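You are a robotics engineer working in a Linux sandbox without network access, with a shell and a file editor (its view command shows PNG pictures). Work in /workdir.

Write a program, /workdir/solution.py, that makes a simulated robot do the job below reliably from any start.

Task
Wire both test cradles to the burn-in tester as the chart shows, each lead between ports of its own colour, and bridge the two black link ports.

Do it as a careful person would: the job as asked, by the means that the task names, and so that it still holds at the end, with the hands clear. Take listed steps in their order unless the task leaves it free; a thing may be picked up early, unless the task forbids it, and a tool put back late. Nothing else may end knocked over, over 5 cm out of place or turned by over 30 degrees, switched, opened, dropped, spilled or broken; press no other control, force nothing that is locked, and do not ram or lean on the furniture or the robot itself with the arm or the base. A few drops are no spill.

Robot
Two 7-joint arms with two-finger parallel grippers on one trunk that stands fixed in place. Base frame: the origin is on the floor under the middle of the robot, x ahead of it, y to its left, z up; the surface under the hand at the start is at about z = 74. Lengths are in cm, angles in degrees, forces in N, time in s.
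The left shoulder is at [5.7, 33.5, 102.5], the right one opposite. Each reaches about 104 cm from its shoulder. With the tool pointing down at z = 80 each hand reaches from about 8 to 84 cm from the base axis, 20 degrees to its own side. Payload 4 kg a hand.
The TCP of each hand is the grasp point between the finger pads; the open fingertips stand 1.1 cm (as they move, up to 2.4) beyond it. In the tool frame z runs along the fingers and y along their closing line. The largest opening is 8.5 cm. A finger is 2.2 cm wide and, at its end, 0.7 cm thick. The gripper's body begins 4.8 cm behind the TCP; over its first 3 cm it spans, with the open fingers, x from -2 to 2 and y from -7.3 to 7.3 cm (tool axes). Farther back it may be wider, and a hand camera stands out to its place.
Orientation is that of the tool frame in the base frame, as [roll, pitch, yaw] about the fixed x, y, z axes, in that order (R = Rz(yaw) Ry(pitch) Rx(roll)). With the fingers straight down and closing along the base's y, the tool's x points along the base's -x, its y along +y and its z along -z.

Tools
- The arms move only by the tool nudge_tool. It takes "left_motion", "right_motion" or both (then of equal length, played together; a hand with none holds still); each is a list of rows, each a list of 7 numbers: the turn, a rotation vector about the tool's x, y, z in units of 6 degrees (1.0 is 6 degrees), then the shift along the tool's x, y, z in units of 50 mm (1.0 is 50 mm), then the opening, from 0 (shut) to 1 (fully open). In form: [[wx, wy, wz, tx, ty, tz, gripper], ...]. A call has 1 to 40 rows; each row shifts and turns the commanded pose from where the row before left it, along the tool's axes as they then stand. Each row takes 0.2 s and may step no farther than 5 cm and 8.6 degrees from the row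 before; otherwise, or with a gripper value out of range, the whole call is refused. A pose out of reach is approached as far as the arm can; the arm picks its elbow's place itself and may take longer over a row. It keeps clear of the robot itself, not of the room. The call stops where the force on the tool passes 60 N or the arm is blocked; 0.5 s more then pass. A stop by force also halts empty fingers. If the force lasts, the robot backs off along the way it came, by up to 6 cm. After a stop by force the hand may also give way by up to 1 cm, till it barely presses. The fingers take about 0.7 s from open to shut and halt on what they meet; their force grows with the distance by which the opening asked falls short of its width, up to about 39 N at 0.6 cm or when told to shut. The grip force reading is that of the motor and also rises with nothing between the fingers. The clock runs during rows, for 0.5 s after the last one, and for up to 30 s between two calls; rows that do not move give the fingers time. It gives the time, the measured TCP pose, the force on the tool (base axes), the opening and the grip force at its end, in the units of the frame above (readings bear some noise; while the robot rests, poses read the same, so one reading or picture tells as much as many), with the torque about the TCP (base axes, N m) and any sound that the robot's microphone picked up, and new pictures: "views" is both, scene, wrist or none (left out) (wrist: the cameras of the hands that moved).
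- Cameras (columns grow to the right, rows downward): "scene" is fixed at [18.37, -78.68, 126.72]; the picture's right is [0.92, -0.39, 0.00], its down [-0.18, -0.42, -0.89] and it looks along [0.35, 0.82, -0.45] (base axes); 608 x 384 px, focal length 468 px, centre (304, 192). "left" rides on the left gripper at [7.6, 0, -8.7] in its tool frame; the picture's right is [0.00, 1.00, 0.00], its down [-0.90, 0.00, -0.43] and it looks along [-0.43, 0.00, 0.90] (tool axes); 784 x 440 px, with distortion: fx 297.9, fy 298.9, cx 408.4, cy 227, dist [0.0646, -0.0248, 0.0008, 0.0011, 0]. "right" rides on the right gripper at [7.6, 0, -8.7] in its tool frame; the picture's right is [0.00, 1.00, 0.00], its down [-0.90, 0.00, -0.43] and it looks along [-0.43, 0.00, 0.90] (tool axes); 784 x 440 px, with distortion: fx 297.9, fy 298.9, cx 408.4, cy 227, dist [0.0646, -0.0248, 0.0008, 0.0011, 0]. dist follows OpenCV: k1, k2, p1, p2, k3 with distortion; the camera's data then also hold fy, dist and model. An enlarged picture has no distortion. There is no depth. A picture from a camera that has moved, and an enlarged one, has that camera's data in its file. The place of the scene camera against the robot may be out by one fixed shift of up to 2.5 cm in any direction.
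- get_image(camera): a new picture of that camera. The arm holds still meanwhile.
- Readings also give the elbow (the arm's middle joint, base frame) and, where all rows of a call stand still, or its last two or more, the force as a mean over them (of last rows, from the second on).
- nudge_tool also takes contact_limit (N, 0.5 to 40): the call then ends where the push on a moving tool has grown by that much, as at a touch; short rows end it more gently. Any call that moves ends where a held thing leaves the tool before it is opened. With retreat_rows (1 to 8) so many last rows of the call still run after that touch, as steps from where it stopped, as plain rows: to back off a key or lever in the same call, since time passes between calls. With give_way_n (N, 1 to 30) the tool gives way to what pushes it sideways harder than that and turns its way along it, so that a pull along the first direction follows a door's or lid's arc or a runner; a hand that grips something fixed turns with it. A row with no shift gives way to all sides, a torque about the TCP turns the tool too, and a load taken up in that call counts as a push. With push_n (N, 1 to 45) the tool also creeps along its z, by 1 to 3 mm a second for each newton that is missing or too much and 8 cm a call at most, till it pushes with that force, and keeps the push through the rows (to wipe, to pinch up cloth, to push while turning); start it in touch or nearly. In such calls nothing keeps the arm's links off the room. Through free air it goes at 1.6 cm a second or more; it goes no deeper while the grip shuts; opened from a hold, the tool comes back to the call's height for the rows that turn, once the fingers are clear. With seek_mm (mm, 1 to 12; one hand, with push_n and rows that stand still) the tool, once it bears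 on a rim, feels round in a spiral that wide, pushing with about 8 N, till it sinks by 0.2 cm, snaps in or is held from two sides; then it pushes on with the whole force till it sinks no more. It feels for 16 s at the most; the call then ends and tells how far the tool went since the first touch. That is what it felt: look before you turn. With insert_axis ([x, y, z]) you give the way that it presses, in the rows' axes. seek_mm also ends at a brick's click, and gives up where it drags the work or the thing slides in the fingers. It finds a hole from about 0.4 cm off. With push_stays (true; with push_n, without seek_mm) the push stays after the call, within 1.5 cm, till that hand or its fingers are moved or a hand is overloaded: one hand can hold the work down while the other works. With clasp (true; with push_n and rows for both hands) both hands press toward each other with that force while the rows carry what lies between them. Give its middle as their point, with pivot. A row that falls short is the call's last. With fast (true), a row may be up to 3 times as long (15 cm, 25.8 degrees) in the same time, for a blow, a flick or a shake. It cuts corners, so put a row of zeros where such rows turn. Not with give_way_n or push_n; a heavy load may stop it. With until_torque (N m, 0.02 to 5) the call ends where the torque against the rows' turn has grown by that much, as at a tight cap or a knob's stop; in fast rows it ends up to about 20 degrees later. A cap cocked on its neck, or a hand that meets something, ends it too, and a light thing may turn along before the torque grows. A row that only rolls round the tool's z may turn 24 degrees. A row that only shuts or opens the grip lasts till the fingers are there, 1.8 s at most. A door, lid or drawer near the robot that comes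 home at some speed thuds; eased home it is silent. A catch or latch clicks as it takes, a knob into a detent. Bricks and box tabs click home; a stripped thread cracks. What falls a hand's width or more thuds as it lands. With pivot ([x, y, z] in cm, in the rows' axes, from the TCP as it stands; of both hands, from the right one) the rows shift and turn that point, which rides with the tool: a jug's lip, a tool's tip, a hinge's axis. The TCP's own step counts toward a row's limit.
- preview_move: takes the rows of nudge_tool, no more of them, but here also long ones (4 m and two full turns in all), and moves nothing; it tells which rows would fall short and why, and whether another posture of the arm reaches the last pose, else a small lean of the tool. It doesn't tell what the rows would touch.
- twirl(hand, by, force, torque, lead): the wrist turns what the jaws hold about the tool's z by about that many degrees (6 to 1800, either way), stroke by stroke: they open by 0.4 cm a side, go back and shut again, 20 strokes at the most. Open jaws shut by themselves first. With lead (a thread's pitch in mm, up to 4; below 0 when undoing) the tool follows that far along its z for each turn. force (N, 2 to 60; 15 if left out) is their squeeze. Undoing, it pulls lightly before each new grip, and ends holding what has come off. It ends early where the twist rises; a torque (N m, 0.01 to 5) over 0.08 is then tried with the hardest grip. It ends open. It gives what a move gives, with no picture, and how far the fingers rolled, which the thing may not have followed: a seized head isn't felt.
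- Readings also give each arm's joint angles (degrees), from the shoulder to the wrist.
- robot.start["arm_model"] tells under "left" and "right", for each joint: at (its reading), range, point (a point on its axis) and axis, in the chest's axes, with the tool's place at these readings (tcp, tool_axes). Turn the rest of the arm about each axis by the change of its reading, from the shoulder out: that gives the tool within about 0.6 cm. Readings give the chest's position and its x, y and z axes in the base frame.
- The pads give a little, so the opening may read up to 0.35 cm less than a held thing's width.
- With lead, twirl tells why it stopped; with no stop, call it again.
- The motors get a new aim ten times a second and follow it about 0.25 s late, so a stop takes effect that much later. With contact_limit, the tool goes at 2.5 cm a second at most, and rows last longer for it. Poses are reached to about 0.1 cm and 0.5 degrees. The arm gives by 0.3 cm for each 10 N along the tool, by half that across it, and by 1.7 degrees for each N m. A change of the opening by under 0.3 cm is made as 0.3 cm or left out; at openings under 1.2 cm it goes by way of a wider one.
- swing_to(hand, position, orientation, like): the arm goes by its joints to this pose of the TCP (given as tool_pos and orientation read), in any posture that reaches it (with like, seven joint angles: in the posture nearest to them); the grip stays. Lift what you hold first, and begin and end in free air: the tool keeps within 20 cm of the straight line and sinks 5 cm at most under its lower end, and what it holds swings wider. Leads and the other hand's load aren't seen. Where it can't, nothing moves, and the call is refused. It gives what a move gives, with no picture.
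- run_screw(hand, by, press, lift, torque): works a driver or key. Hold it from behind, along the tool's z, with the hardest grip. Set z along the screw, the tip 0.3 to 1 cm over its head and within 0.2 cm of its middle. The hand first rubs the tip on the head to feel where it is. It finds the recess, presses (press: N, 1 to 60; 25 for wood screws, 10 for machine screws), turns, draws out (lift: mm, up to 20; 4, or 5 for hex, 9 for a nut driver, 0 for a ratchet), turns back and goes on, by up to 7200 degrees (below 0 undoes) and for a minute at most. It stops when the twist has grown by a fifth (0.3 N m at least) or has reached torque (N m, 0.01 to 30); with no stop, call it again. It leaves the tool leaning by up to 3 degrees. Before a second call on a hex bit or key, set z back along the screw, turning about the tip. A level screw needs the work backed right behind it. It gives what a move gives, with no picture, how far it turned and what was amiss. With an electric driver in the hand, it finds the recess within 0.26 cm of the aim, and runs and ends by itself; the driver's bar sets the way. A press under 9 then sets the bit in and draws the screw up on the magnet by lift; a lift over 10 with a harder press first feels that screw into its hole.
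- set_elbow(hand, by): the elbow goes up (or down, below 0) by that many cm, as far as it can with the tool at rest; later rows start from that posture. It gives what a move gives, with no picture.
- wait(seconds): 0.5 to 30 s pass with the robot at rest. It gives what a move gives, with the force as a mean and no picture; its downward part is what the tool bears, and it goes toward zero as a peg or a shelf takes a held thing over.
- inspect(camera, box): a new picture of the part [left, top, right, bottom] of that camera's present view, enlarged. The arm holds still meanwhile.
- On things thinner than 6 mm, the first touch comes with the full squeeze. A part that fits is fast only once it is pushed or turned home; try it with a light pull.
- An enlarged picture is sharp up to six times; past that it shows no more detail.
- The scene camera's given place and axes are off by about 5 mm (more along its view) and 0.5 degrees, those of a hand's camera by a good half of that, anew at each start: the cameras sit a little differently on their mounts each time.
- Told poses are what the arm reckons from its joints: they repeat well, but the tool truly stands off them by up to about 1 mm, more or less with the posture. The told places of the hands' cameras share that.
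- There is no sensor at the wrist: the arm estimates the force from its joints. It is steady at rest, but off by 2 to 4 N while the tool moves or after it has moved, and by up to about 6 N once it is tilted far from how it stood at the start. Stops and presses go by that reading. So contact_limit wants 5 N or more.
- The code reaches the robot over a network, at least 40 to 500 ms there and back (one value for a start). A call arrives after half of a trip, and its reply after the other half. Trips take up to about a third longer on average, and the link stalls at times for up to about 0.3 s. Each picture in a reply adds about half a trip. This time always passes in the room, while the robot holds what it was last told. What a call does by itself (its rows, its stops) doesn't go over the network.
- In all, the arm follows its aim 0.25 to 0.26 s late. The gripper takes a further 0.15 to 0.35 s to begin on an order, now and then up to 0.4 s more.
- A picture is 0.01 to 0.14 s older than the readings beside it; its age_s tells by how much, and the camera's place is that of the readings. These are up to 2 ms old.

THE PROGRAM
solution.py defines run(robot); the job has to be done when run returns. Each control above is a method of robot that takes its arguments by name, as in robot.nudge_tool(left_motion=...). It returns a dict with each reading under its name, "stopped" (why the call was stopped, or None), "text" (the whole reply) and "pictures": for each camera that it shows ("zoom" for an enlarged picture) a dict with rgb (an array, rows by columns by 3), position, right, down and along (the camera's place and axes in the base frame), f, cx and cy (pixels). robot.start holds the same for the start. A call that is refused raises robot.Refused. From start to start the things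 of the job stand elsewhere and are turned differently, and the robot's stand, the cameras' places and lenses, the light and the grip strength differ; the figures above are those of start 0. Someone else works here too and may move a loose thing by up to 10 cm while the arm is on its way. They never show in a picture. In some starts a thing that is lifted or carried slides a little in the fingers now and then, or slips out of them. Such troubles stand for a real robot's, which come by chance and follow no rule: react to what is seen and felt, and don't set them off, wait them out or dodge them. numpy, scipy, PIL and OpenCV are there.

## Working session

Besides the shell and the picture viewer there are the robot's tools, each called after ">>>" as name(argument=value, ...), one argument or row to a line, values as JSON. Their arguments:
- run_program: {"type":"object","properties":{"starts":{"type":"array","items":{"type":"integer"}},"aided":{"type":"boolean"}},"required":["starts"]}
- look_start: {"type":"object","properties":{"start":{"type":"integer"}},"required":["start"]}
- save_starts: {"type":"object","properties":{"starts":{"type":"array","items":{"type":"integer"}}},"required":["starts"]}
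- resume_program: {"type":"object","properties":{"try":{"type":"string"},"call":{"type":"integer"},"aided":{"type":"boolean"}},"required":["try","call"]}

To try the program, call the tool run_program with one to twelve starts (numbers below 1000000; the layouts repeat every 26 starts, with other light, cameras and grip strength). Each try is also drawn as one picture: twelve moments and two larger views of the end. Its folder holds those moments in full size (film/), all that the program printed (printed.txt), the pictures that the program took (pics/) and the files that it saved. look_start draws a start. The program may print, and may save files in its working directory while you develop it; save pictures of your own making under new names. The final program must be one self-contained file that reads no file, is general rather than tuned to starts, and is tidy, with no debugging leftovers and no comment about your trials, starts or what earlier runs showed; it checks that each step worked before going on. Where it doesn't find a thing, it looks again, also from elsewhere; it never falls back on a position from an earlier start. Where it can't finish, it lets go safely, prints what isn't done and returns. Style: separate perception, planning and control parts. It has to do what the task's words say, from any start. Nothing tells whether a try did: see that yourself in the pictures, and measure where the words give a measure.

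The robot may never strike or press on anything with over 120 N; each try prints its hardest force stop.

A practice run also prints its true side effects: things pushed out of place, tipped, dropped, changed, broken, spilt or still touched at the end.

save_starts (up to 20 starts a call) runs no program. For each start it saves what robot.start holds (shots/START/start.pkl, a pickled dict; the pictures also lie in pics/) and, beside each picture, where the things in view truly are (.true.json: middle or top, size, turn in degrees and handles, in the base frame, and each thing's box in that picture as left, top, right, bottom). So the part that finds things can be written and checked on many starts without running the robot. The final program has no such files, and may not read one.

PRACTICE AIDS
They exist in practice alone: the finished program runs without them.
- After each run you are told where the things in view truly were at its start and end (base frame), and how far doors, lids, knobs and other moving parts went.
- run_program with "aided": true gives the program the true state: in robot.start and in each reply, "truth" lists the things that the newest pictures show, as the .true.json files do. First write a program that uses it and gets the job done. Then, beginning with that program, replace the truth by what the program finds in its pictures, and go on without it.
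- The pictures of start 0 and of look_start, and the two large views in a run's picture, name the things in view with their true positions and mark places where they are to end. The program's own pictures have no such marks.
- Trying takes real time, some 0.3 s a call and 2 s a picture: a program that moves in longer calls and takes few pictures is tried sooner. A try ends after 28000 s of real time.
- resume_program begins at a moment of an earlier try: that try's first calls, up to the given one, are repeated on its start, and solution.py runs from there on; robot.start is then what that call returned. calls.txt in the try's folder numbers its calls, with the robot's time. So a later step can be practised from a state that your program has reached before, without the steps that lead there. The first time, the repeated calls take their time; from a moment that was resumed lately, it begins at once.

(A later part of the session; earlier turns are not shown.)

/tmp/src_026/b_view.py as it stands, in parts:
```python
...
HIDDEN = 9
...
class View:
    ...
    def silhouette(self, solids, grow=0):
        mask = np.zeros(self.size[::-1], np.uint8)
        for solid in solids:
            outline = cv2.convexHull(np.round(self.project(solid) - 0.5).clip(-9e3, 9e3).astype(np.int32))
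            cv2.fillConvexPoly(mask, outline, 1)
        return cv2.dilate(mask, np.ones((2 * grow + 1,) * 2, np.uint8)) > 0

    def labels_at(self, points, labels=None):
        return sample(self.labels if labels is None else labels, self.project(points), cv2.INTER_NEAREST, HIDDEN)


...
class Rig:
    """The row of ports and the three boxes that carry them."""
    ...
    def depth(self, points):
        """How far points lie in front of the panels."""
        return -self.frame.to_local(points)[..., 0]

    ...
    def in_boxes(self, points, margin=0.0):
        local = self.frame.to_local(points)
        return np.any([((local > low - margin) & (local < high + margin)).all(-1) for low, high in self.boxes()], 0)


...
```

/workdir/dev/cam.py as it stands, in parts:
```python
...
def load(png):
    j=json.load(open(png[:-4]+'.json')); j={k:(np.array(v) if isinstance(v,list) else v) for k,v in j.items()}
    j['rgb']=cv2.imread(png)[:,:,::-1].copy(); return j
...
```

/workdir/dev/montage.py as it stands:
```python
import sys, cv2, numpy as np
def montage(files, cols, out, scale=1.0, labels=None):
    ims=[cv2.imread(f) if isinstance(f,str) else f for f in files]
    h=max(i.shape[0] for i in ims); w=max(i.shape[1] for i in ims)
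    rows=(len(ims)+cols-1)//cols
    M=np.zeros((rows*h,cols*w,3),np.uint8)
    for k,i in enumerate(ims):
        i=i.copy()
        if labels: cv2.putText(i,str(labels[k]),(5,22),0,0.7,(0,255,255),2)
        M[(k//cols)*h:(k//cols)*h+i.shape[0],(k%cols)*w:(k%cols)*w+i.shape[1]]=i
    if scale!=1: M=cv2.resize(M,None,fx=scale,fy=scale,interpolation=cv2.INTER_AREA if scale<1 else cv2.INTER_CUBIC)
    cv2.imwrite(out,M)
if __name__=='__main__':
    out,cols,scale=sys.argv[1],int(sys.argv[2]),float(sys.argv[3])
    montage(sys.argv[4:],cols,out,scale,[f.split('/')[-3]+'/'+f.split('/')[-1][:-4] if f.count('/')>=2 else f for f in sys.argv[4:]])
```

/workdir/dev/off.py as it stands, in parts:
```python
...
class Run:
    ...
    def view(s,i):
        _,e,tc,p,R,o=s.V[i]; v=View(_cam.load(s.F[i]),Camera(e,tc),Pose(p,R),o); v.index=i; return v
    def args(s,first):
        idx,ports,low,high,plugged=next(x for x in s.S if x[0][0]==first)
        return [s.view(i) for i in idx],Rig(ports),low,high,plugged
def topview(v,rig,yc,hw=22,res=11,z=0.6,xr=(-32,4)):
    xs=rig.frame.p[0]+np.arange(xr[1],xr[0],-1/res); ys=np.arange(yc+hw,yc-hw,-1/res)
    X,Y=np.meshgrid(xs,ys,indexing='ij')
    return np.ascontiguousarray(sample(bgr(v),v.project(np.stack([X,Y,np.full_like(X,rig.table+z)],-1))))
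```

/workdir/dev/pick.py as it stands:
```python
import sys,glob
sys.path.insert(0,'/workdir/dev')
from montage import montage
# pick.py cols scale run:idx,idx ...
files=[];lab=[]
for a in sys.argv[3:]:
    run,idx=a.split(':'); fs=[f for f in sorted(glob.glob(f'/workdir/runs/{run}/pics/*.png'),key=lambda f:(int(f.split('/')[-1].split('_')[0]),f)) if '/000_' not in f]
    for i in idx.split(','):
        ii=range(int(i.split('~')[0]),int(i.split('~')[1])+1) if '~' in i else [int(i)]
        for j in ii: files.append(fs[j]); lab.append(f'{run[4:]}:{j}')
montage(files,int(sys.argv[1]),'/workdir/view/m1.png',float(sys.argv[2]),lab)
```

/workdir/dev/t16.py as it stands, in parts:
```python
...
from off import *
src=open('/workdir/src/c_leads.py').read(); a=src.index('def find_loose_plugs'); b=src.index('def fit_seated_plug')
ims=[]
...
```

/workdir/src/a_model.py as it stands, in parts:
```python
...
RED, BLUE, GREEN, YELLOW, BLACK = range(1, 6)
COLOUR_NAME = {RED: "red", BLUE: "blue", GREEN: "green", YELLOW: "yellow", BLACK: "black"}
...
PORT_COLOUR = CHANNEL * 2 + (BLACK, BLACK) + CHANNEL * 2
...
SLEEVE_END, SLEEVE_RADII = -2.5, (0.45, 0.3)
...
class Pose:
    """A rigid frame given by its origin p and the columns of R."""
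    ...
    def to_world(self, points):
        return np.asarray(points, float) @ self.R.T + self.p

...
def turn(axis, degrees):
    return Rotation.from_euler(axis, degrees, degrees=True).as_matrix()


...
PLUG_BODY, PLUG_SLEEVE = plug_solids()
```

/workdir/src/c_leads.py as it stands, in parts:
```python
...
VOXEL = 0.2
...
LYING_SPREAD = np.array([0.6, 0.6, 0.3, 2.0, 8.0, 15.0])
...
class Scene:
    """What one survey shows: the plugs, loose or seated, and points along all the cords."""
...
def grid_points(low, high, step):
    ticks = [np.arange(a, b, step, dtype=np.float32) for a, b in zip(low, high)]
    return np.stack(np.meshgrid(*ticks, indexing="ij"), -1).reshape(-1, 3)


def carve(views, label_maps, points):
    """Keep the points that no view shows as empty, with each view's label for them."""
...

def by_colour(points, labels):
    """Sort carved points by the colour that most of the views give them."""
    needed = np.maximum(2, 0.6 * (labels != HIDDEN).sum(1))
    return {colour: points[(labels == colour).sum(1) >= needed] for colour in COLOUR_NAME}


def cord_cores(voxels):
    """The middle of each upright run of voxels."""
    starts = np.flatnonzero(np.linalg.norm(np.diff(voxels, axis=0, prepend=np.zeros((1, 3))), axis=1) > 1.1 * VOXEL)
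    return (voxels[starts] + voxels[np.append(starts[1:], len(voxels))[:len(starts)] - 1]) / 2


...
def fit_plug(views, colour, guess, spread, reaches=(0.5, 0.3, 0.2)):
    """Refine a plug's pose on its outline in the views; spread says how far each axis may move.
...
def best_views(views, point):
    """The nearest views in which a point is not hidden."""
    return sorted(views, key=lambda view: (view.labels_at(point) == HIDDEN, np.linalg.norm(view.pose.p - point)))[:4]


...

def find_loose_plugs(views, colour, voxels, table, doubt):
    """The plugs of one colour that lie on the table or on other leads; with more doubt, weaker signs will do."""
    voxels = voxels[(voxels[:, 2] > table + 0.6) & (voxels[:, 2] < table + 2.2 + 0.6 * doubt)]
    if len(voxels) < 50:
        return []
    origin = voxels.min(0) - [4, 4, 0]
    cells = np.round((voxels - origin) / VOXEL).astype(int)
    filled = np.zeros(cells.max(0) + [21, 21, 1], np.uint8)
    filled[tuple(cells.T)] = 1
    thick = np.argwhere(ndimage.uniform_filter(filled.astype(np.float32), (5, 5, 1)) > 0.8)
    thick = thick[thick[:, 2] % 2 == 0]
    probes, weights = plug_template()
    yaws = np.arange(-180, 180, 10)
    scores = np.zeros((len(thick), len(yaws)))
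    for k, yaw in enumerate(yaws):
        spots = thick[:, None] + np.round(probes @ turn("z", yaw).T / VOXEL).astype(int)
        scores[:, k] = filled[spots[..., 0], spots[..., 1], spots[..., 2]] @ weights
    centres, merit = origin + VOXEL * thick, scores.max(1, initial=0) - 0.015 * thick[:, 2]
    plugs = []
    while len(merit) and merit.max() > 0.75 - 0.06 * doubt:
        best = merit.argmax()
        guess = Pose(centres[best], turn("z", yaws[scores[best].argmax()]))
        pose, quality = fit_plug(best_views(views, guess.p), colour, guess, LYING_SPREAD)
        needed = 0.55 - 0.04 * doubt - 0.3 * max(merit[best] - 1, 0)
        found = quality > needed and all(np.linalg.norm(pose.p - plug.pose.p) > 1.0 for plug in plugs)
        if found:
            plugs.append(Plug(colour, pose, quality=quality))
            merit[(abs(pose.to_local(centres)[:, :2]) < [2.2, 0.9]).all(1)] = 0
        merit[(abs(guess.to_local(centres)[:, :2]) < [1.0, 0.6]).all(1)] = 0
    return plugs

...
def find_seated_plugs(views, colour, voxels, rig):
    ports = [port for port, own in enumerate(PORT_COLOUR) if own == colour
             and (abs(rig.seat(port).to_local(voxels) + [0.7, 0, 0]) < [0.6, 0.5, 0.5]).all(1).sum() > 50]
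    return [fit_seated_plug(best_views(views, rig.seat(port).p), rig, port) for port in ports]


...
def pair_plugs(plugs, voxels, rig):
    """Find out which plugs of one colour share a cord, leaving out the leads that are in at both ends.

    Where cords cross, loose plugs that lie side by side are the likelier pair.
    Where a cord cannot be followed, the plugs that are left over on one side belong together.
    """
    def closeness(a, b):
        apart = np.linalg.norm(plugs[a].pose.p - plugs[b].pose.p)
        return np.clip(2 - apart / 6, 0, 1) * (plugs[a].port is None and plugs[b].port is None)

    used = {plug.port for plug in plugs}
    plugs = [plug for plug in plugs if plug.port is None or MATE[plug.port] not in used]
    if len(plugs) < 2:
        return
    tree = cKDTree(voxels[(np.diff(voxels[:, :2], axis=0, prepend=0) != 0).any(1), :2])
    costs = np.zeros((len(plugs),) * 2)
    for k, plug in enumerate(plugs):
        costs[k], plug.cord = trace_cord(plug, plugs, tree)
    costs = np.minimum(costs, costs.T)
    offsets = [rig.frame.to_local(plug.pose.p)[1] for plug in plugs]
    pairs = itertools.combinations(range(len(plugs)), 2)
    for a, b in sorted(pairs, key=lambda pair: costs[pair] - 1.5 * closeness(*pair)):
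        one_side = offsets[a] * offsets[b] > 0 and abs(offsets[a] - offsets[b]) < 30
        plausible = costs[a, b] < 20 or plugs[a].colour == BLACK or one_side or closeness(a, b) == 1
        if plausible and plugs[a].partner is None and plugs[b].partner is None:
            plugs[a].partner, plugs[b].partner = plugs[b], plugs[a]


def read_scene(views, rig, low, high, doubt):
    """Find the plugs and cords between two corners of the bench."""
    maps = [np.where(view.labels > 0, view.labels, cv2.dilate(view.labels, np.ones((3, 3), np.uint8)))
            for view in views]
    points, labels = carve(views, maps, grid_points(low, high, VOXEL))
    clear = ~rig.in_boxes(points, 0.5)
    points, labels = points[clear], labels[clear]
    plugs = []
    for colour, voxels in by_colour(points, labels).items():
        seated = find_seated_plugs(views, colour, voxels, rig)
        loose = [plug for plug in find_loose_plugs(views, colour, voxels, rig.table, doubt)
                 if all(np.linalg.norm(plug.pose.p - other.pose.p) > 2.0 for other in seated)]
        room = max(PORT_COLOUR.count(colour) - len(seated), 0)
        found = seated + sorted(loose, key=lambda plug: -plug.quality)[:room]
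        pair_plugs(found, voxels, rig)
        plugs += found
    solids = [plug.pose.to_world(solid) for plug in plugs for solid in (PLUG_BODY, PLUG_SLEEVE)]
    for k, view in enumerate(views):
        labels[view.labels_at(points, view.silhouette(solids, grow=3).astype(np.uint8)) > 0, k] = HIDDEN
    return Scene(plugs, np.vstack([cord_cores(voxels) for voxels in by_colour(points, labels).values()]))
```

View /workdir/view/m1.png

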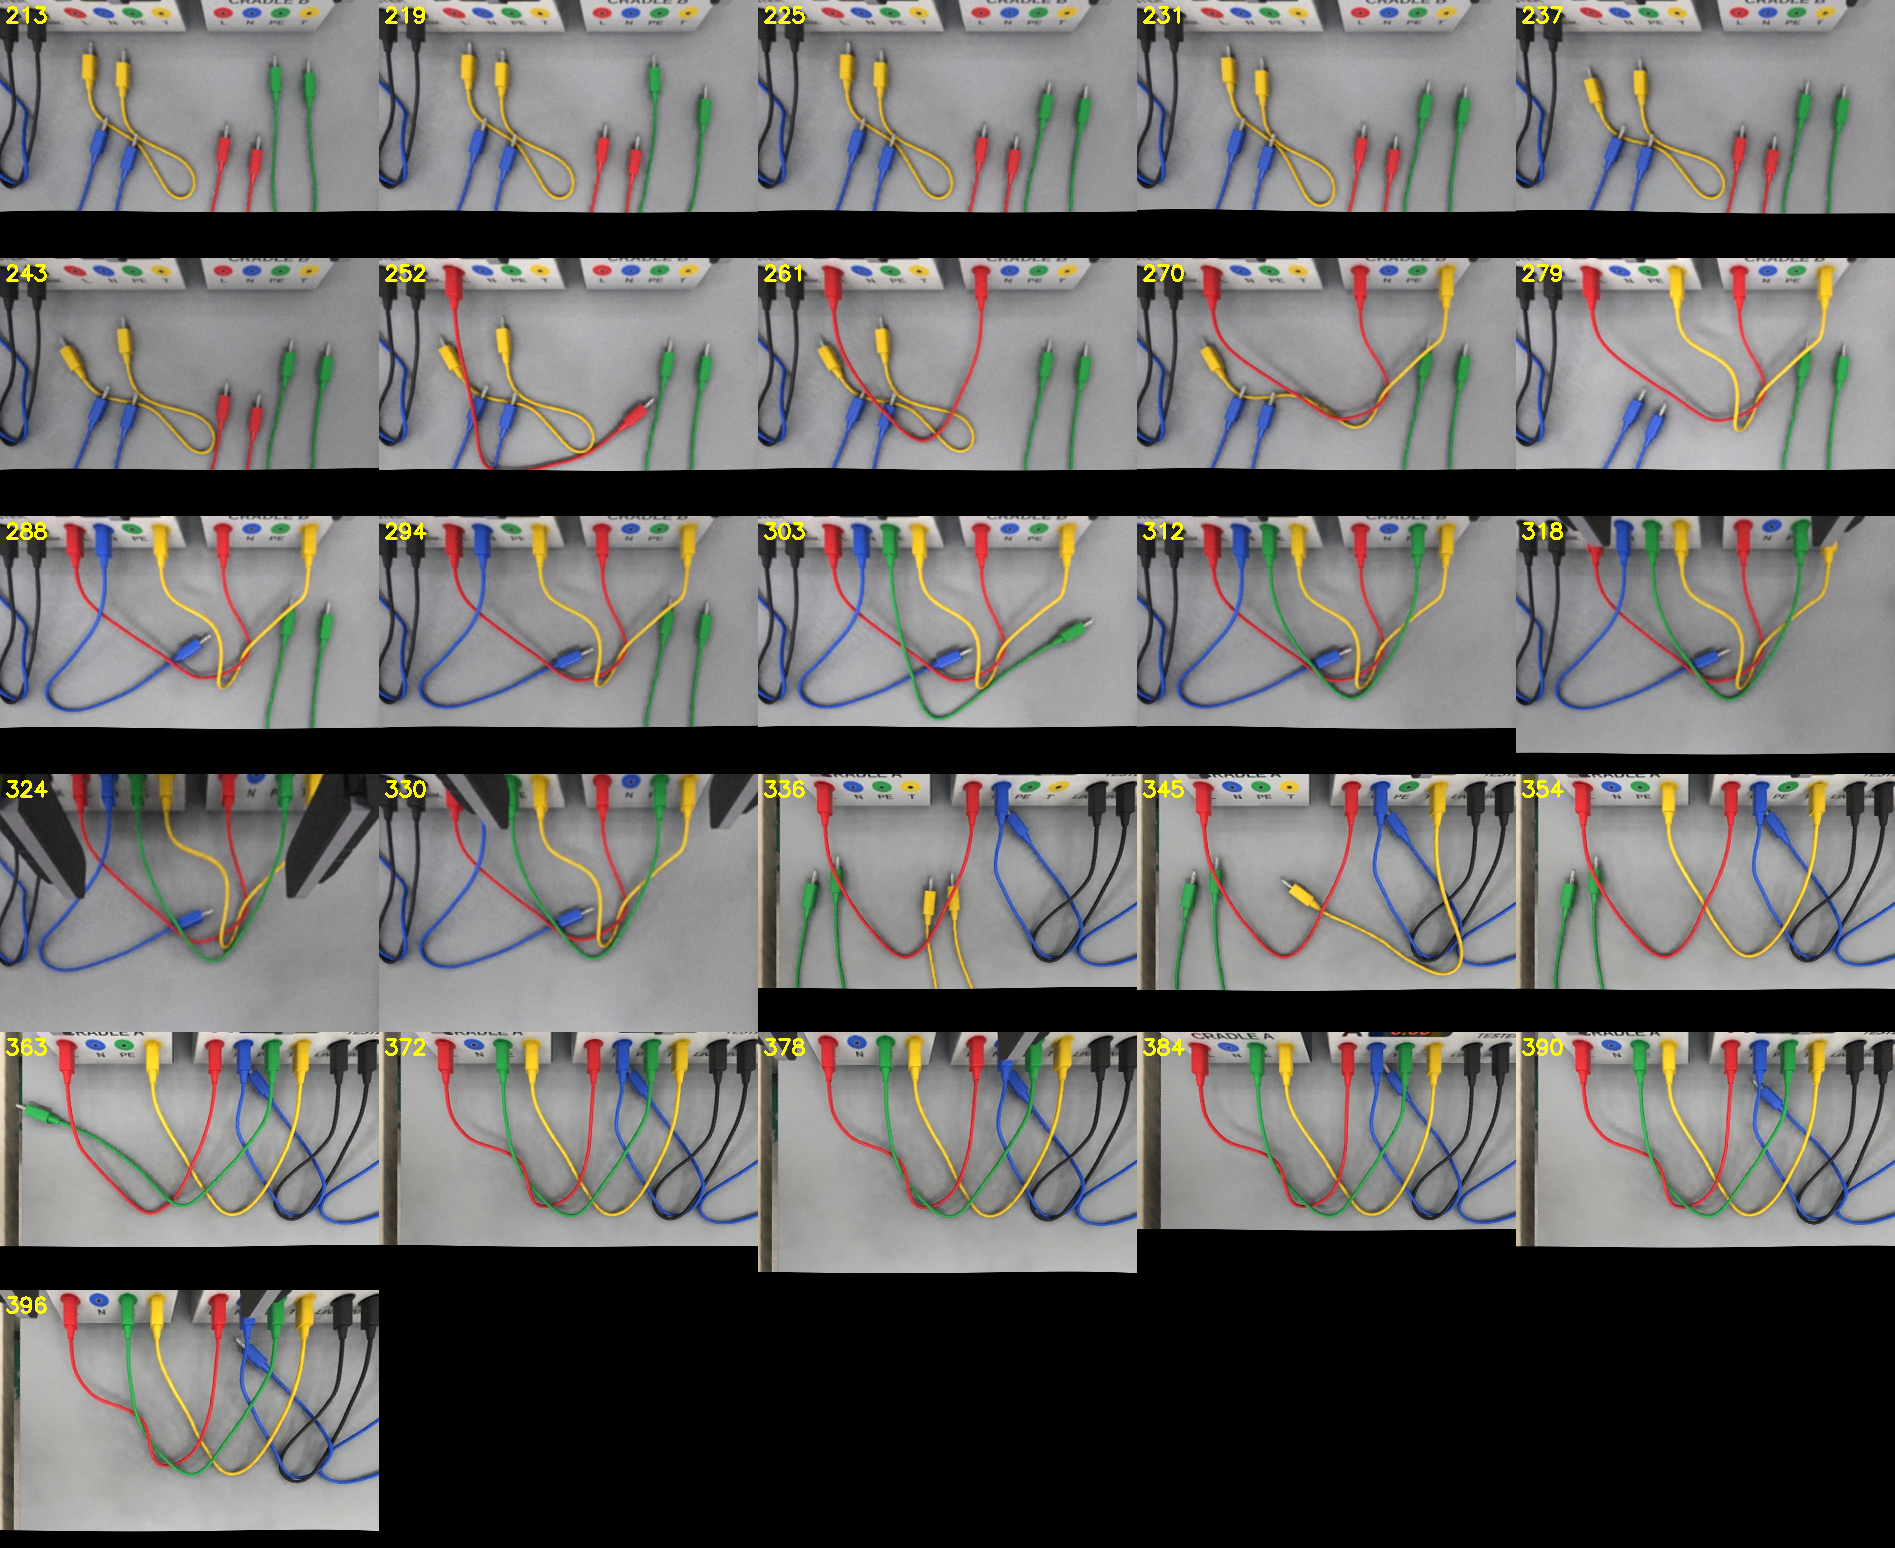

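```bash
cd /workdir/dev; cat > t23.py <<'EOF'
from off import *
R=Run('030_start160')
def colour_voxels(points,labels,colour,share):
    needed=np.maximum(2,share*(labels!=HIDDEN).sum(1)); return points[(labels==colour).sum(1)>=needed]
for first in (251,260,269,275,281,287):
    views,rig,low,high,doubt=R.args(first)
    maps=[np.where(v.labels>0,v.labels,cv2.dilate(v.labels,np.ones((3,3),np.uint8))) for v in views]
    points,labels=carve(views,maps,grid_points([44,-28,low[2]],[60,-10,high[2]],VOXEL))
    print(first,doubt,'fit at truth',fit_plug(best_views(views,np.array([51.7,-18.1,74.7])),RED,Pose([51.7,-18.1,74.75],turn('z',-4)),LYING_SPREAD)[1])
    for share in (0.6,0.45,0.3):
        vox=colour_voxels(points,labels,RED,share)
        print('  ',share,[(p.pose.p.round(1).tolist(),round(p.pose.yaw),round(p.quality,2)) for p in find_loose_plugs(views,RED,vox,rig.table,doubt)])
EOF
python t23.py; python pick.py 3 0.8 030_start160:269~274
```

```text
251 0 fit at truth 0.7070063694267515
   0.6 [([50.6, -22.1, 74.7], -5, np.float64(0.95))]
   0.45 [([50.6, -22.1, 74.7], -5, np.float64(0.95)), ([51.5, -18.0, 74.8], -2, np.float64(0.66))]
   0.3 [([50.6, -22.1, 74.7], -5, np.float64(0.95)), ([51.7, -18.0, 74.7], -3, np.float64(0.71))]
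260 0 fit at truth 0.7037037037037037
   0.6 [([50.7, -22.0, 74.8], -5, np.float64(0.9))]
   0.45 [([50.7, -22.0, 74.8], -5, np.float64(0.9)), ([51.6, -18.0, 74.7], -3, np.float64(0.64))]
   0.3 [([50.7, -22.0, 74.8], -5, np.float64(0.88)), ([51.7, -18.0, 74.7], -3, np.float64(0.69))]
269 0 fit at truth 0.6075949367088608
   0.6 [([50.6, -22.0, 74.7], -5, np.float64(0.94))]
   0.45 [([50.6, -22.0, 74.7], -5, np.float64(0.94))]
   0.3 [([50.6, -22.0, 74.7], -5, np.float64(0.94)), ([51.7, -18.0, 74.7], -3, np.float64(0.62))]
275 1 fit at truth 0.6826347305389222
   0.6 [([50.6, -22.1, 74.8], -5, np.float64(0.89))]
   0.45 [([50.6, -22.1, 74.8], -5, np.float64(0.89))]
   0.3 [([50.6, -22.1, 74.8], -5, np.float64(0.89)), ([51.6, -18.0, 74.7], -2, np.float64(0.7))]
281 2 fit at truth 0.6858974358974359
   0.6 [([50.6, -22.1, 74.7], -5, np.float64(0.97))]
   0.45 [([50.6, -22.1, 74.7], -5, np.float64(0.97)), ([51.8, -18.0, 74.6], -3, np.float64(0.7))]
   0.3 [([50.6, -22.1, 74.7], -5, np.float64(0.97)), ([51.8, -18.0, 74.6], -3, np.float64(0.69))]
287 3 fit at truth 0.7189542483660131
   0.6 [([50.6, -22.0, 74.7], -5, np.float64(0.97))]
   0.45 [([50.6, -22.0, 74.7], -5, np.float64(0.97)), ([51.7, -18.0, 74.7], -3, np.float64(0.69))]
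   0.3 [([50.6, -22.0, 74.7], -5, np.float64(0.97)), ([51.7, -18.0, 74.7], -3, np.float64(0.71))]
```

View /workdir/view/m1.png

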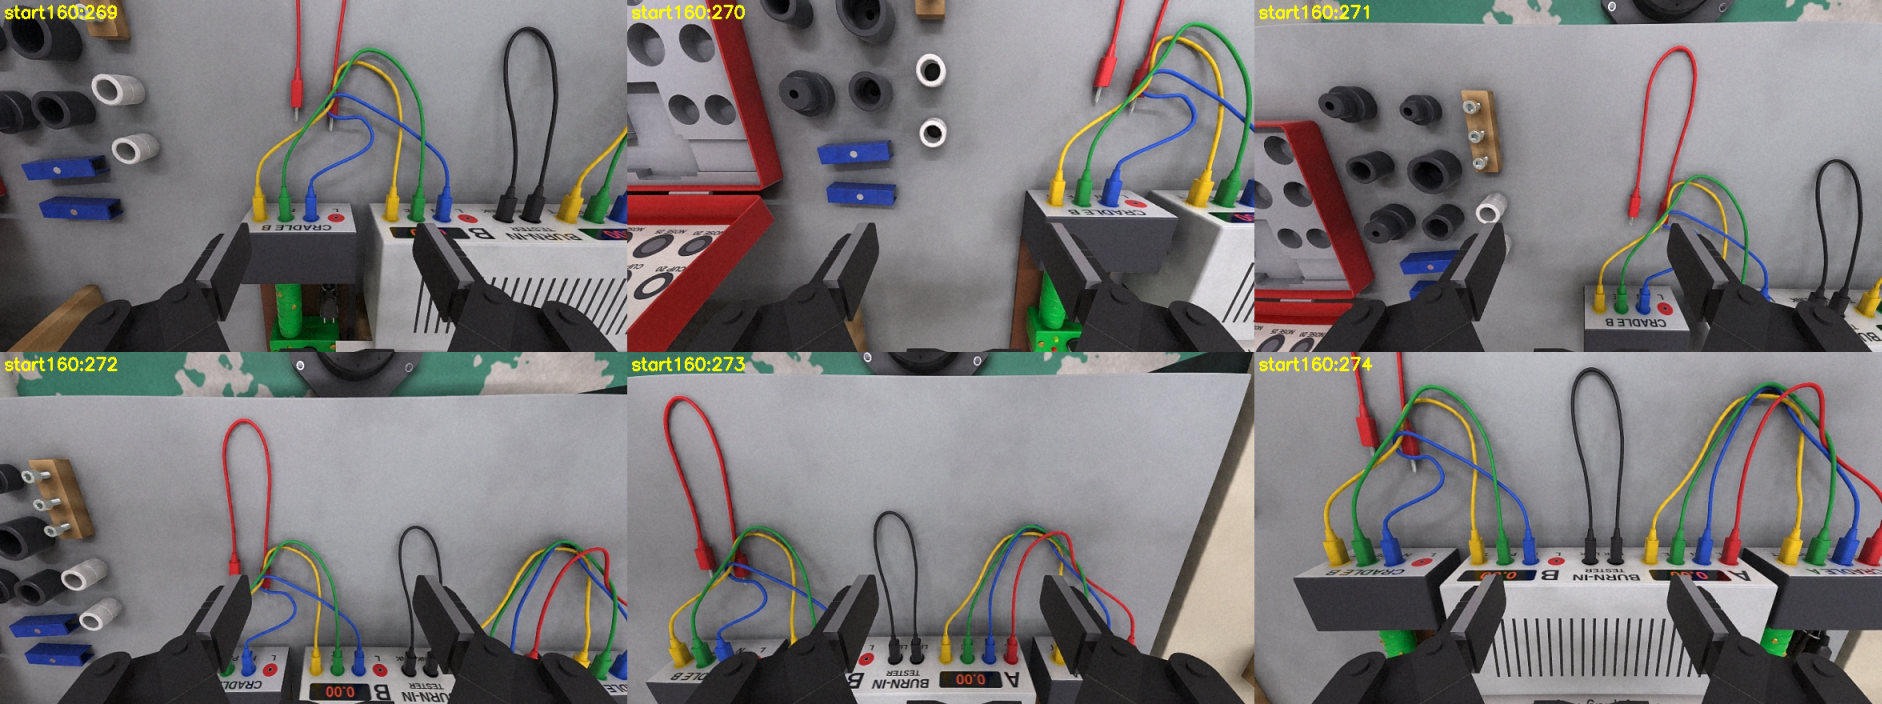

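```bash
cd /workdir/dev; cat > t24.py <<'EOF'
import glob,re,pickle,numpy as np
def loadall(f):
    out=[]
    with open(f,'rb') as fh:
        while True:
            try: out.append(pickle.load(fh))
            except EOFError: return out
N=0; flips=[]; singles=[]
for d in sorted(glob.glob('/workdir/runs/0[23]*')):
    try: S={s[0][0]:s for s in loadall(d+'/scenes.pkl')}
    except Exception: continue
    prev=[]
    for l in open(d+'/log.txt'):
        if not l.startswith('SCENE'): continue
        i=int(l.split()[1]); N+=1
        if i not in S: continue
        yc=np.mean(np.array(S[i][1])[:,1]); side=1 if S[i][2][1]-yc>-30 else -1
        cur=[(c,float(x),float(y),int(h),float(q),bool(s)) for c,x,y,z,h,q,s in re.findall(r'(\w{3})\((\S+?),(\S+?),(\S+?)\|(\S+) q(\S+?)( single)?\)',l)]
        for a in cur:
            for b in prev:
                if a[0]==b[0] and np.hypot(a[1]-b[1],a[2]-b[2])<0.7 and abs((a[3]-b[3]+180)%360-180)>150: flips.append((d.split('/')[-1],i,a,b[3]))
            if a[5] and side*(a[2]-yc)>2: singles.append((d.split('/')[-1],i,a))
        prev=cur
print(N,len(flips),len(singles))
for f in flips: print('flip',f)
from itertools import groupby
for k,g in groupby(singles,key=lambda s:(s[0],s[2][0])):
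    g=list(g); print('single',k,[x[1] for x in g],g[0][2])
EOF
python t24.py | cut -c1-200; ls ../runs | sed 's/_.*//' | uniq -c | tail -14
```

```text
1405 11 71
flip ('026_start142', 126, ('yel', 48.9, 18.7, 5, 0.68, False), -174)
flip ('026_start142', 132, ('yel', 48.9, 18.7, -174, 0.6, False), 5)
flip ('026_start142', 147, ('yel', 48.4, 18.8, 2, 0.81, False), -174)
flip ('026_start150', 33, ('blu', 54.5, 15.6, 155, 0.69, False), -19)
flip ('026_start150', 39, ('blu', 54.5, 15.6, -22, 0.95, False), 155)
flip ('030_start170', 312, ('blu', 55.9, -8.5, 113, 0.75, True), -66)
flip ('030_start170', 318, ('blu', 55.9, -8.6, -66, 0.89, False), 113)
flip ('030_start170', 324, ('blu', 55.9, -8.5, 114, 0.76, False), -66)
flip ('030_start170', 330, ('blu', 55.9, -8.5, -66, 0.84, False), 114)
flip ('030_start170', 432, ('blu', 65.0, 17.5, -132, 0.54, False), 45)
flip ('030_start170', 438, ('blu', 64.9, 17.4, 48, 0.55, False), -132)
single ('025_start129', 'blu') [176, 185] ('blu', 59.0, -6.5, 4, 0.9, True)
single ('025_start135', 'gre') [137, 143, 152, 158, 167, 176, 185, 203] ('gre', 67.5, -36.7, 3, 0.82, True)
single ('025_start135', 'blu') [209] ('blu', 64.2, -49.4, -95, 0.45, True)
single ('025_start138', 'gre') [69, 75, 84, 93] ('gre', 58.0, 35.8, 9, 0.98, True)
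single ('025_start139', 'yel') [257] ('yel', 56.1, -11.7, -25, 0.6, True)
single ('026_start142', 'yel') [90, 96] ('yel', 50.0, 21.1, 4, 0.68, True)
single ('026_start144', 'blu') [330, 342, 357, 381] ('blu', 69.2, -44.4, -93, 0.48, True)
single ('026_start147', 'red') [146] ('red', 47.9, -23.1, -3, 0.72, True)
single ('026_start148', 'red') [191, 200, 209] ('red', 48.8, -25.2, 0, 0.93, True)
single ('026_start151', 'blu') [102, 111, 120, 129, 138, 147] ('blu', 47.5, 11.2, 16, 0.89, True)
single ('030_start156', 'blu') [252] ('blu', 53.7, -6.6, 79, 0.91, True)
single ('030_start158', 'blu') [167] ('blu', 58.6, -52.3, 90, 0.53, True)
single ('030_start160', 'red') [251, 260, 269, 275, 281, 287] ('red', 50.6, -22.1, -4, 0.95, True)
single ('030_start160', 'blu') [287] ('blu', 58.8, -49.7, -85, 0.4, True)
single ('030_start160', 'red') [299, 305, 311, 317] ('red', 50.6, -22.0, -4, 0.96, True)
single ('030_start160', 'blu') [317] ('blu', 58.7, -49.6, -86, 0.4, True)
single ('030_start160', 'red') [329, 335, 341, 347] ('red', 50.6, -22.0, -4, 0.93, True)
single ('030_start160', 'blu') [347] ('blu', 58.7, -49.6, -84, 0.41, True)
single ('030_start161', 'gre') [143, 158, 167, 185, 200, 206, 215, 221] ('gre', 67.5, -36.6, 3, 0.92, True)
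single ('030_start161', 'blu') [227] ('blu', 58.5, -47.0, 88, 0.49, True)
single ('030_start161', 'gre') [233] ('gre', 62.3, -38.3, -14, 1.0, True)
single ('030_start170', 'blu') [312, 336, 345, 363, 372, 378, 390, 402, 450, 462] ('blu', 55.9, -8.5, 113, 0.75, True)
      1 016
      1 017
      1 018
      1 019
      1 020
      1 021
      1 022
      1 023
      1 024
     12 025
     12 026
      1 027
      3 029
     12 030
```

```bash
cd /workdir/dev; cat > t25.py <<'EOF'
from off import *
# t25.py run:first:x:y ... : top view round a point from the nearest view
ims=[];lab=[]
for a in sys.argv[1:]:
    n,i,x,y=a.split(':'); R=Run(n); i=int(i); idx,ports,low,high,_=min(R.S,key=lambda s:abs(s[0][0]-i)); rig=Rig(ports); x,y=float(x),float(y)
    vs=[R.view(j) for j in idx]; v=best_views(vs,np.array([x,y,75.0]))[0]
    ims.append(topview(v,rig,y,13,14,0.8,(x-rig.frame.p[0]-13,x-rig.frame.p[0]+9))); lab.append(f'{n[9:]}:{idx[0]}')
montage(ims,5,'/workdir/view/m1.png',1,lab)
EOF
python t25.py 030_start161:143:65:-36 030_start161:233:62:-38 025_start138:69:58:35.8 026_start148:191:48.8:-25 026_start151:102:47.5:11 025_start129:176:59:-6.5 026_start142:90:50:21 026_start142:126:49:18.7 026_start150:33:54.5:15.6 030_start156:252:53.7:-6.6; python sum.py 030_start161 -v | tail -16 | cut -c1-150
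```

```text
  143 yel(56,-9|-6)>(52,-9) g0.0
  149 yel(53,-9|-9)>13 g0.0
  158 yel(58,-16|-21)>17 g0.0
  167 blu(56,-2|-10)>11 g0.1
  176 blu(59,-9|-9)>15 g0.0
  185 red(52,-18|12)>10 g1.3 e[-0.6,-1.9] s192q0.57(0.32,-0.22,-2.53)
  194 red(61,-25|-49)>(55,-23) g0.7
  200 red(61,-23|-44)>(53,-21) g0.0
  206 red(54,-21|-58)>14 g1.1 e[1.2,0.0] NOSTEP 0 NOSTEP 0
  227 gre(67,-37|4)>(59,-37) g0.0 NOSTEP 0
  239 gre(62,-38|-15)>(56,-32) g0.1
  245 gre(59,-35|-28)>(53,-35) g0.1
  251 gre(64,-32|-31)>(55,-31) g0.6 r3
  257 gre(57,-32|-51)>(53,-30) g0.0
  263 gre(54,-31|-54)>12 g0.0
  272 gre(53,-32|-66)>16 g0.0
```

View /workdir/view/m1.png

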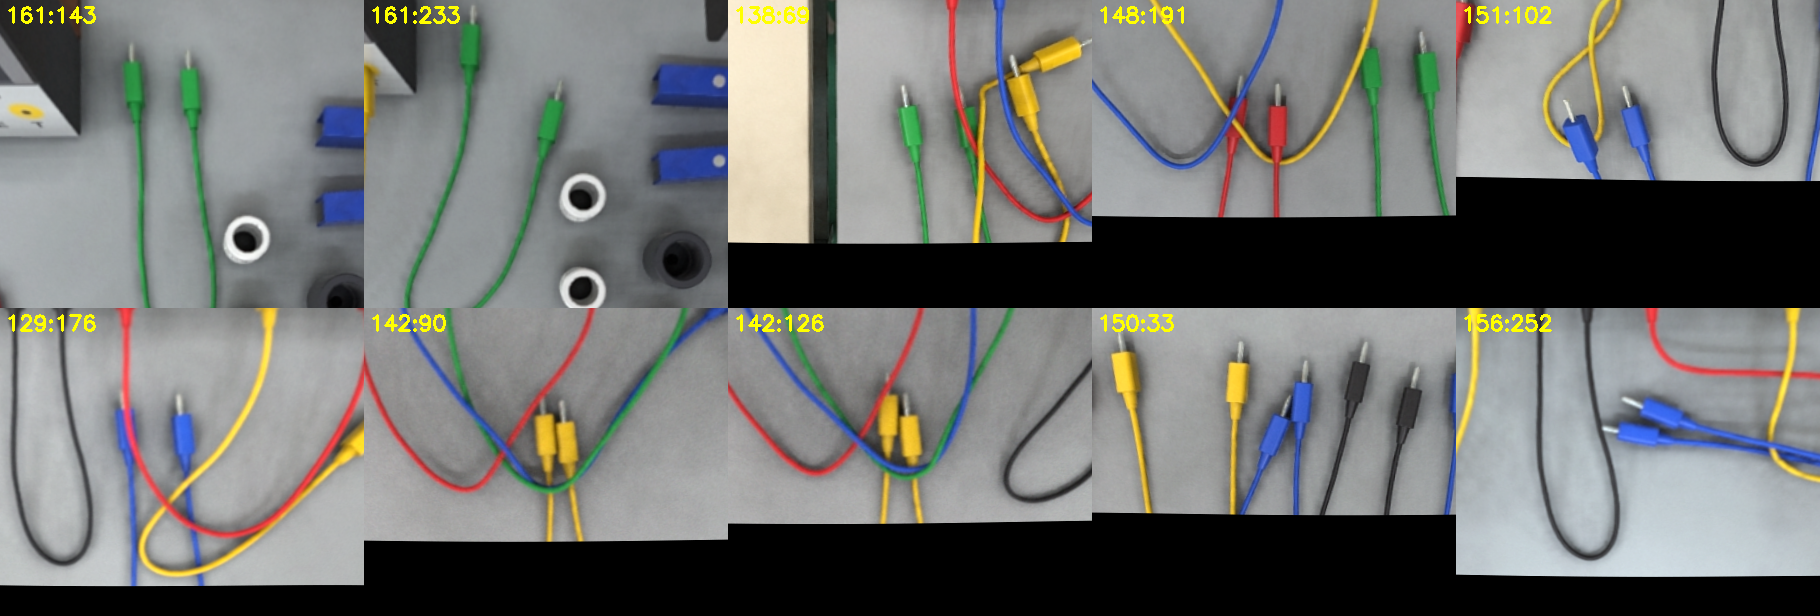

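```bash
cd /workdir; cp -r src /tmp/src_030; python - <<'EOF'
import re
p='/workdir/src/c_leads.py'; s=open(p).read()
s=s.replace('''def by_colour(points, labels):
    """Sort carved points by the colour that most of the views give them."""
    needed = np.maximum(2, 0.6 * (labels != HIDDEN).sum(1))
''','''def by_colour(points, labels, share):
    """Sort carved points by the colours that at least this share of the views gives them."""
    needed = np.maximum(2, share * (labels != HIDDEN).sum(1))
''')
s=s.replace('''def find_loose_plugs(views, colour, voxels, table, doubt):
    """The plugs of one colour that lie on the table or on other leads; with more doubt, weaker signs will do."""
    voxels = voxels[(voxels[:, 2] > table + 0.6) & (voxels[:, 2] < table + 2.2 + 0.6 * doubt)]
    if len(voxels) < 50:
        return []
''','''def plan_view(voxels):
    """A search tree over the voxels as seen from above."""
    return cKDTree(voxels[(np.diff(voxels[:, :2], axis=0, prepend=0) != 0).any(1), :2])


def trailing_cord(pose, tree):
    """How well a cord leads away from the rear of a plug in this pose, from 0 to 1."""
    lines = [[SLEEVE_END, 0, 0] - np.outer(np.arange(0.5, 4.1, 0.5), turn("z", bend)[:, 0])
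             for bend in range(-30, 31, 10)]
    return (tree.query(pose.to_world(lines)[..., :2])[0] < 0.25).mean(1).max()


def find_loose_plugs(views, colour, voxels, table, doubt):
    """The plugs of one colour that lie on the table or on other leads; with more doubt, weaker signs will do."""
    voxels = voxels[voxels[:, 2] < table + 2.2 + 0.6 * doubt]
    tree, voxels = plan_view(voxels), voxels[voxels[:, 2] > table + 0.6]
    if len(voxels) < 50:
        return []
''')
s=s.replace('''        guess = Pose(centres[best], turn("z", yaws[scores[best].argmax()]))
''','''        guesses = [Pose(centres[best], turn("z", yaw)) for yaw in yaws]
        guess = guesses[np.argmax(scores[best] + [0.4 * trailing_cord(guess, tree) for guess in guesses])]
''')
s=s.replace('''    tree = cKDTree(voxels[(np.diff(voxels[:, :2], axis=0, prepend=0) != 0).any(1), :2])
    costs =''','''    tree = plan_view(voxels)
    costs =''')
a=s.index('def read_scene')
s=s[:a]+'''def carve_leads(views, rig, low, high):
    """The points between two corners of the bench that leads may fill, with each view's label for them."""
    maps = [np.where(view.labels > 0, view.labels, cv2.dilate(view.labels, np.ones((3, 3), np.uint8)))
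            for view in views]
    boxes = [rig.frame.to_world(list(itertools.product(*zip(*corners)))) for corners in rig.boxes()]
    masked = [np.where(view.silhouette(boxes, grow=3), HIDDEN, label_map) for view, label_map in zip(views, maps)]
    points = grid_points(low, high, VOXEL)
    beside = rig.depth(points) < -0.5
    parts = carve(views, maps, points[~beside]), carve(views, masked, points[beside])
    points, labels = map(np.vstack, zip(*parts))
    clear = ~rig.in_boxes(points, 0.5)
    return points[clear], labels[clear]


def find_plugs(views, colour, voxels, glimpses, rig, doubt):
    """The plugs of one colour. Glimpses are points that other leads cover in most of the views."""
    plugs = find_seated_plugs(views, colour, voxels, rig)
    for evidence in (voxels, glimpses):
        loose = [plug for plug in find_loose_plugs(views, colour, evidence, rig.table, doubt)
                 if all(np.linalg.norm(plug.pose.p - other.pose.p) > (1.0 if other.port is None else 2.0)
                        for other in plugs)]
        for plug in loose: plug.second = evidence is glimpses
        plugs = (plugs + sorted(loose, key=lambda plug: -plug.quality))[:PORT_COLOUR.count(colour)]
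    pair_plugs(plugs, voxels, rig)
    return plugs


def read_scene(views, rig, low, high, doubt):
    """Find the plugs and cords between two corners of the bench."""
    points, labels = carve_leads(views, rig, low, high)
    voxels, glimpses = by_colour(points, labels, 0.6), by_colour(points, labels, 0.3)
    plugs = [plug for colour in COLOUR_NAME
             for plug in find_plugs(views, colour, voxels[colour], glimpses[colour], rig, doubt)]
    solids = [plug.pose.to_world(solid) for plug in plugs for solid in (PLUG_BODY, PLUG_SLEEVE)]
    for k, view in enumerate(views):
        labels[view.labels_at(points, view.silhouette(solids, grow=3).astype(np.uint8)) > 0, k] = HIDDEN
    return Scene(plugs, np.vstack([cord_cores(voxels) for voxels in by_colour(points, labels, 0.6).values()]))

'''
open(p,'w').write(s)
EOF
cd dev; cat > t26.py <<'EOF'
from off import *
# t26.py run:first ... : read the scene anew
for a in sys.argv[1:]:
    n,i=a.split(':'); args=Run(n).args(int(i)); t=time.time(); sc=read_scene(*args); rig=args[1]
    print(a,round(time.time()-t,1),' '.join('%s(%.1f,%.1f,%.1f|%d q%.2f%s%s)'%(COLOUR_NAME[p.colour][:3],*(p.pose.p-[0,0,74]),p.pose.yaw,p.quality,' single' if p.partner is None else '' if p.anchor is None else ' @%d'%p.anchor,' 2nd' if getattr(p,'second',0) else '') for p in sc.loose))
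EOF
python t26.py 030_start161:143 030_start161:233 025_start138:69 026_start148:191 026_start151:102 025_start129:176 026_start142:90 026_start142:126 026_start150:33 030_start156:252 030_start160:269 030_start170:{288,312,324,432}
```

```text
030_start161:143 10.5 red(51.7,-22.2,0.7|12 q0.98) red(51.6,-18.1,0.8|12 q0.96) blu(55.8,-1.7,0.9|-9 q0.96) blu(54.7,-5.8,0.9|-6 q0.95) gre(67.5,-36.6,0.7|3 q0.92) gre(67.9,-32.5,0.8|4 q0.72) yel(56.4,-9.4,0.8|-6 q0.94) yel(55.2,-13.3,0.8|-5 q0.93)
030_start161:233 7.9 gre(62.3,-38.3,0.8|-14 q1.00) gre(67.6,-32.6,0.8|-4 q0.76)
025_start138:69 4.8 blu(56.7,-5.1,0.6|5 q0.94) blu(57.6,-2.3,0.6|8 q0.86) gre(58.0,35.8,0.7|9 q0.98) gre(57.9,31.7,0.6|9 q0.67 2nd) yel(59.7,-10.0,0.6|1 q0.86 single) yel(63.0,25.5,1.1|-67 q0.73) yel(60.1,27.8,0.9|18 q0.67) bla(58.9,5.2,0.5|-1 q0.97) bla(58.8,1.6,0.5|0 q0.94)
026_start148:191 8.7 red(48.8,-25.2,0.8|0 q0.93) red(49.4,-22.3,0.7|-8 q0.72 2nd) gre(52.6,-35.9,0.8|7 q0.99) gre(52.9,-31.8,0.8|7 q0.96)
026_start151:102 4.9 red(54.5,28.3,0.7|-8 q0.98) red(55.0,23.8,0.7|-9 q0.98) blu(55.8,-2.8,0.8|-4 q0.97) blu(54.7,-6.7,0.8|-3 q0.93) blu(47.5,11.2,0.9|16 q0.89 single) gre(55.7,37.2,0.7|-3 q0.99) gre(55.6,33.7,0.7|-1 q0.97) yel(61.8,14.3,0.8|23 q0.90 @7) yel(56.1,-10.3,0.8|-1 q0.90 single)
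025_start129:176 8.6 blu(59.0,-6.5,0.8|4 q0.90 single) gre(59.9,-30.4,0.8|-14 q0.98) gre(58.9,-23.5,0.8|-9 q0.93) yel(58.8,-19.5,0.8|-44 q0.92 @13)
026_start142:90 4.6 blu(60.0,7.5,0.8|-50 q0.96 @1) blu(56.0,-2.0,0.7|-7 q0.85) blu(54.7,-5.9,0.7|-6 q0.80) yel(56.1,-10.1,0.7|1 q0.84 single) yel(50.0,21.1,0.7|4 q0.68) yel(49.5,19.6,0.8|4 q0.55 2nd) bla(54.7,5.6,0.6|0 q0.97) bla(53.9,1.6,0.5|0 q0.87)
026_start142:126 3.9 blu(54.7,-5.9,0.7|-6 q0.89) blu(56.0,-2.0,0.6|-7 q0.79) yel(56.2,-10.1,0.7|2 q0.88 single) yel(48.9,18.7,0.8|5 q0.68) yel(50.3,20.3,0.8|0 q0.67) bla(57.4,-0.8,0.5|-24 q0.71 @8)
026_start150:33 5.4 red(57.5,29.9,0.7|-2 q0.99) red(58.3,33.9,0.7|-1 q0.97) blu(56.4,-1.7,0.6|-3 q0.96) blu(57.5,2.2,0.6|-4 q0.93) blu(56.8,13.6,0.7|-5 q0.85) blu(54.5,15.6,0.7|155 q0.69) gre(49.2,38.2,0.6|14 q0.97) gre(50.0,41.9,0.6|13 q0.96) yel(58.9,26.3,0.7|8 q0.97) yel(58.2,18.3,0.7|-4 q0.92) yel(54.5,-5.4,0.6|-9 q0.90 single) bla(58.2,9.7,0.5|-12 q0.91) bla(56.4,6.0,0.5|-12 q0.91)
030_start156:252 8.4 blu(53.7,-6.6,0.8|79 q0.91 single) blu(55.2,-8.2,0.9|67 q0.84) blu(53.1,-13.8,1.1|-98 q0.57) gre(53.8,-37.8,0.7|32 q0.98) gre(54.8,-31.9,0.7|31 q0.97)
030_start160:269 7.9 red(50.6,-22.0,0.7|-4 q0.94) red(51.7,-18.0,0.7|-2 q0.62 2nd)
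030_start170:288 9.7 blu(57.0,-8.4,0.8|-56 q0.93 @11) blu(66.8,17.2,0.8|35 q0.80 @5) gre(60.2,-20.0,0.7|-10 q0.97) gre(59.7,-24.5,0.7|-8 q0.94)
030_start170:312 8.7 blu(55.9,-8.5,0.8|-66 q0.87) blu(66.8,17.2,0.7|36 q0.78)
030_start170:324 10.2 blu(66.8,17.2,0.9|35 q0.91) blu(55.9,-8.5,0.9|-65 q0.85)
030_start170:432 16.1 blu(55.9,-8.5,0.7|-65 q0.83) blu(65.0,17.5,0.8|-132 q0.54)
```

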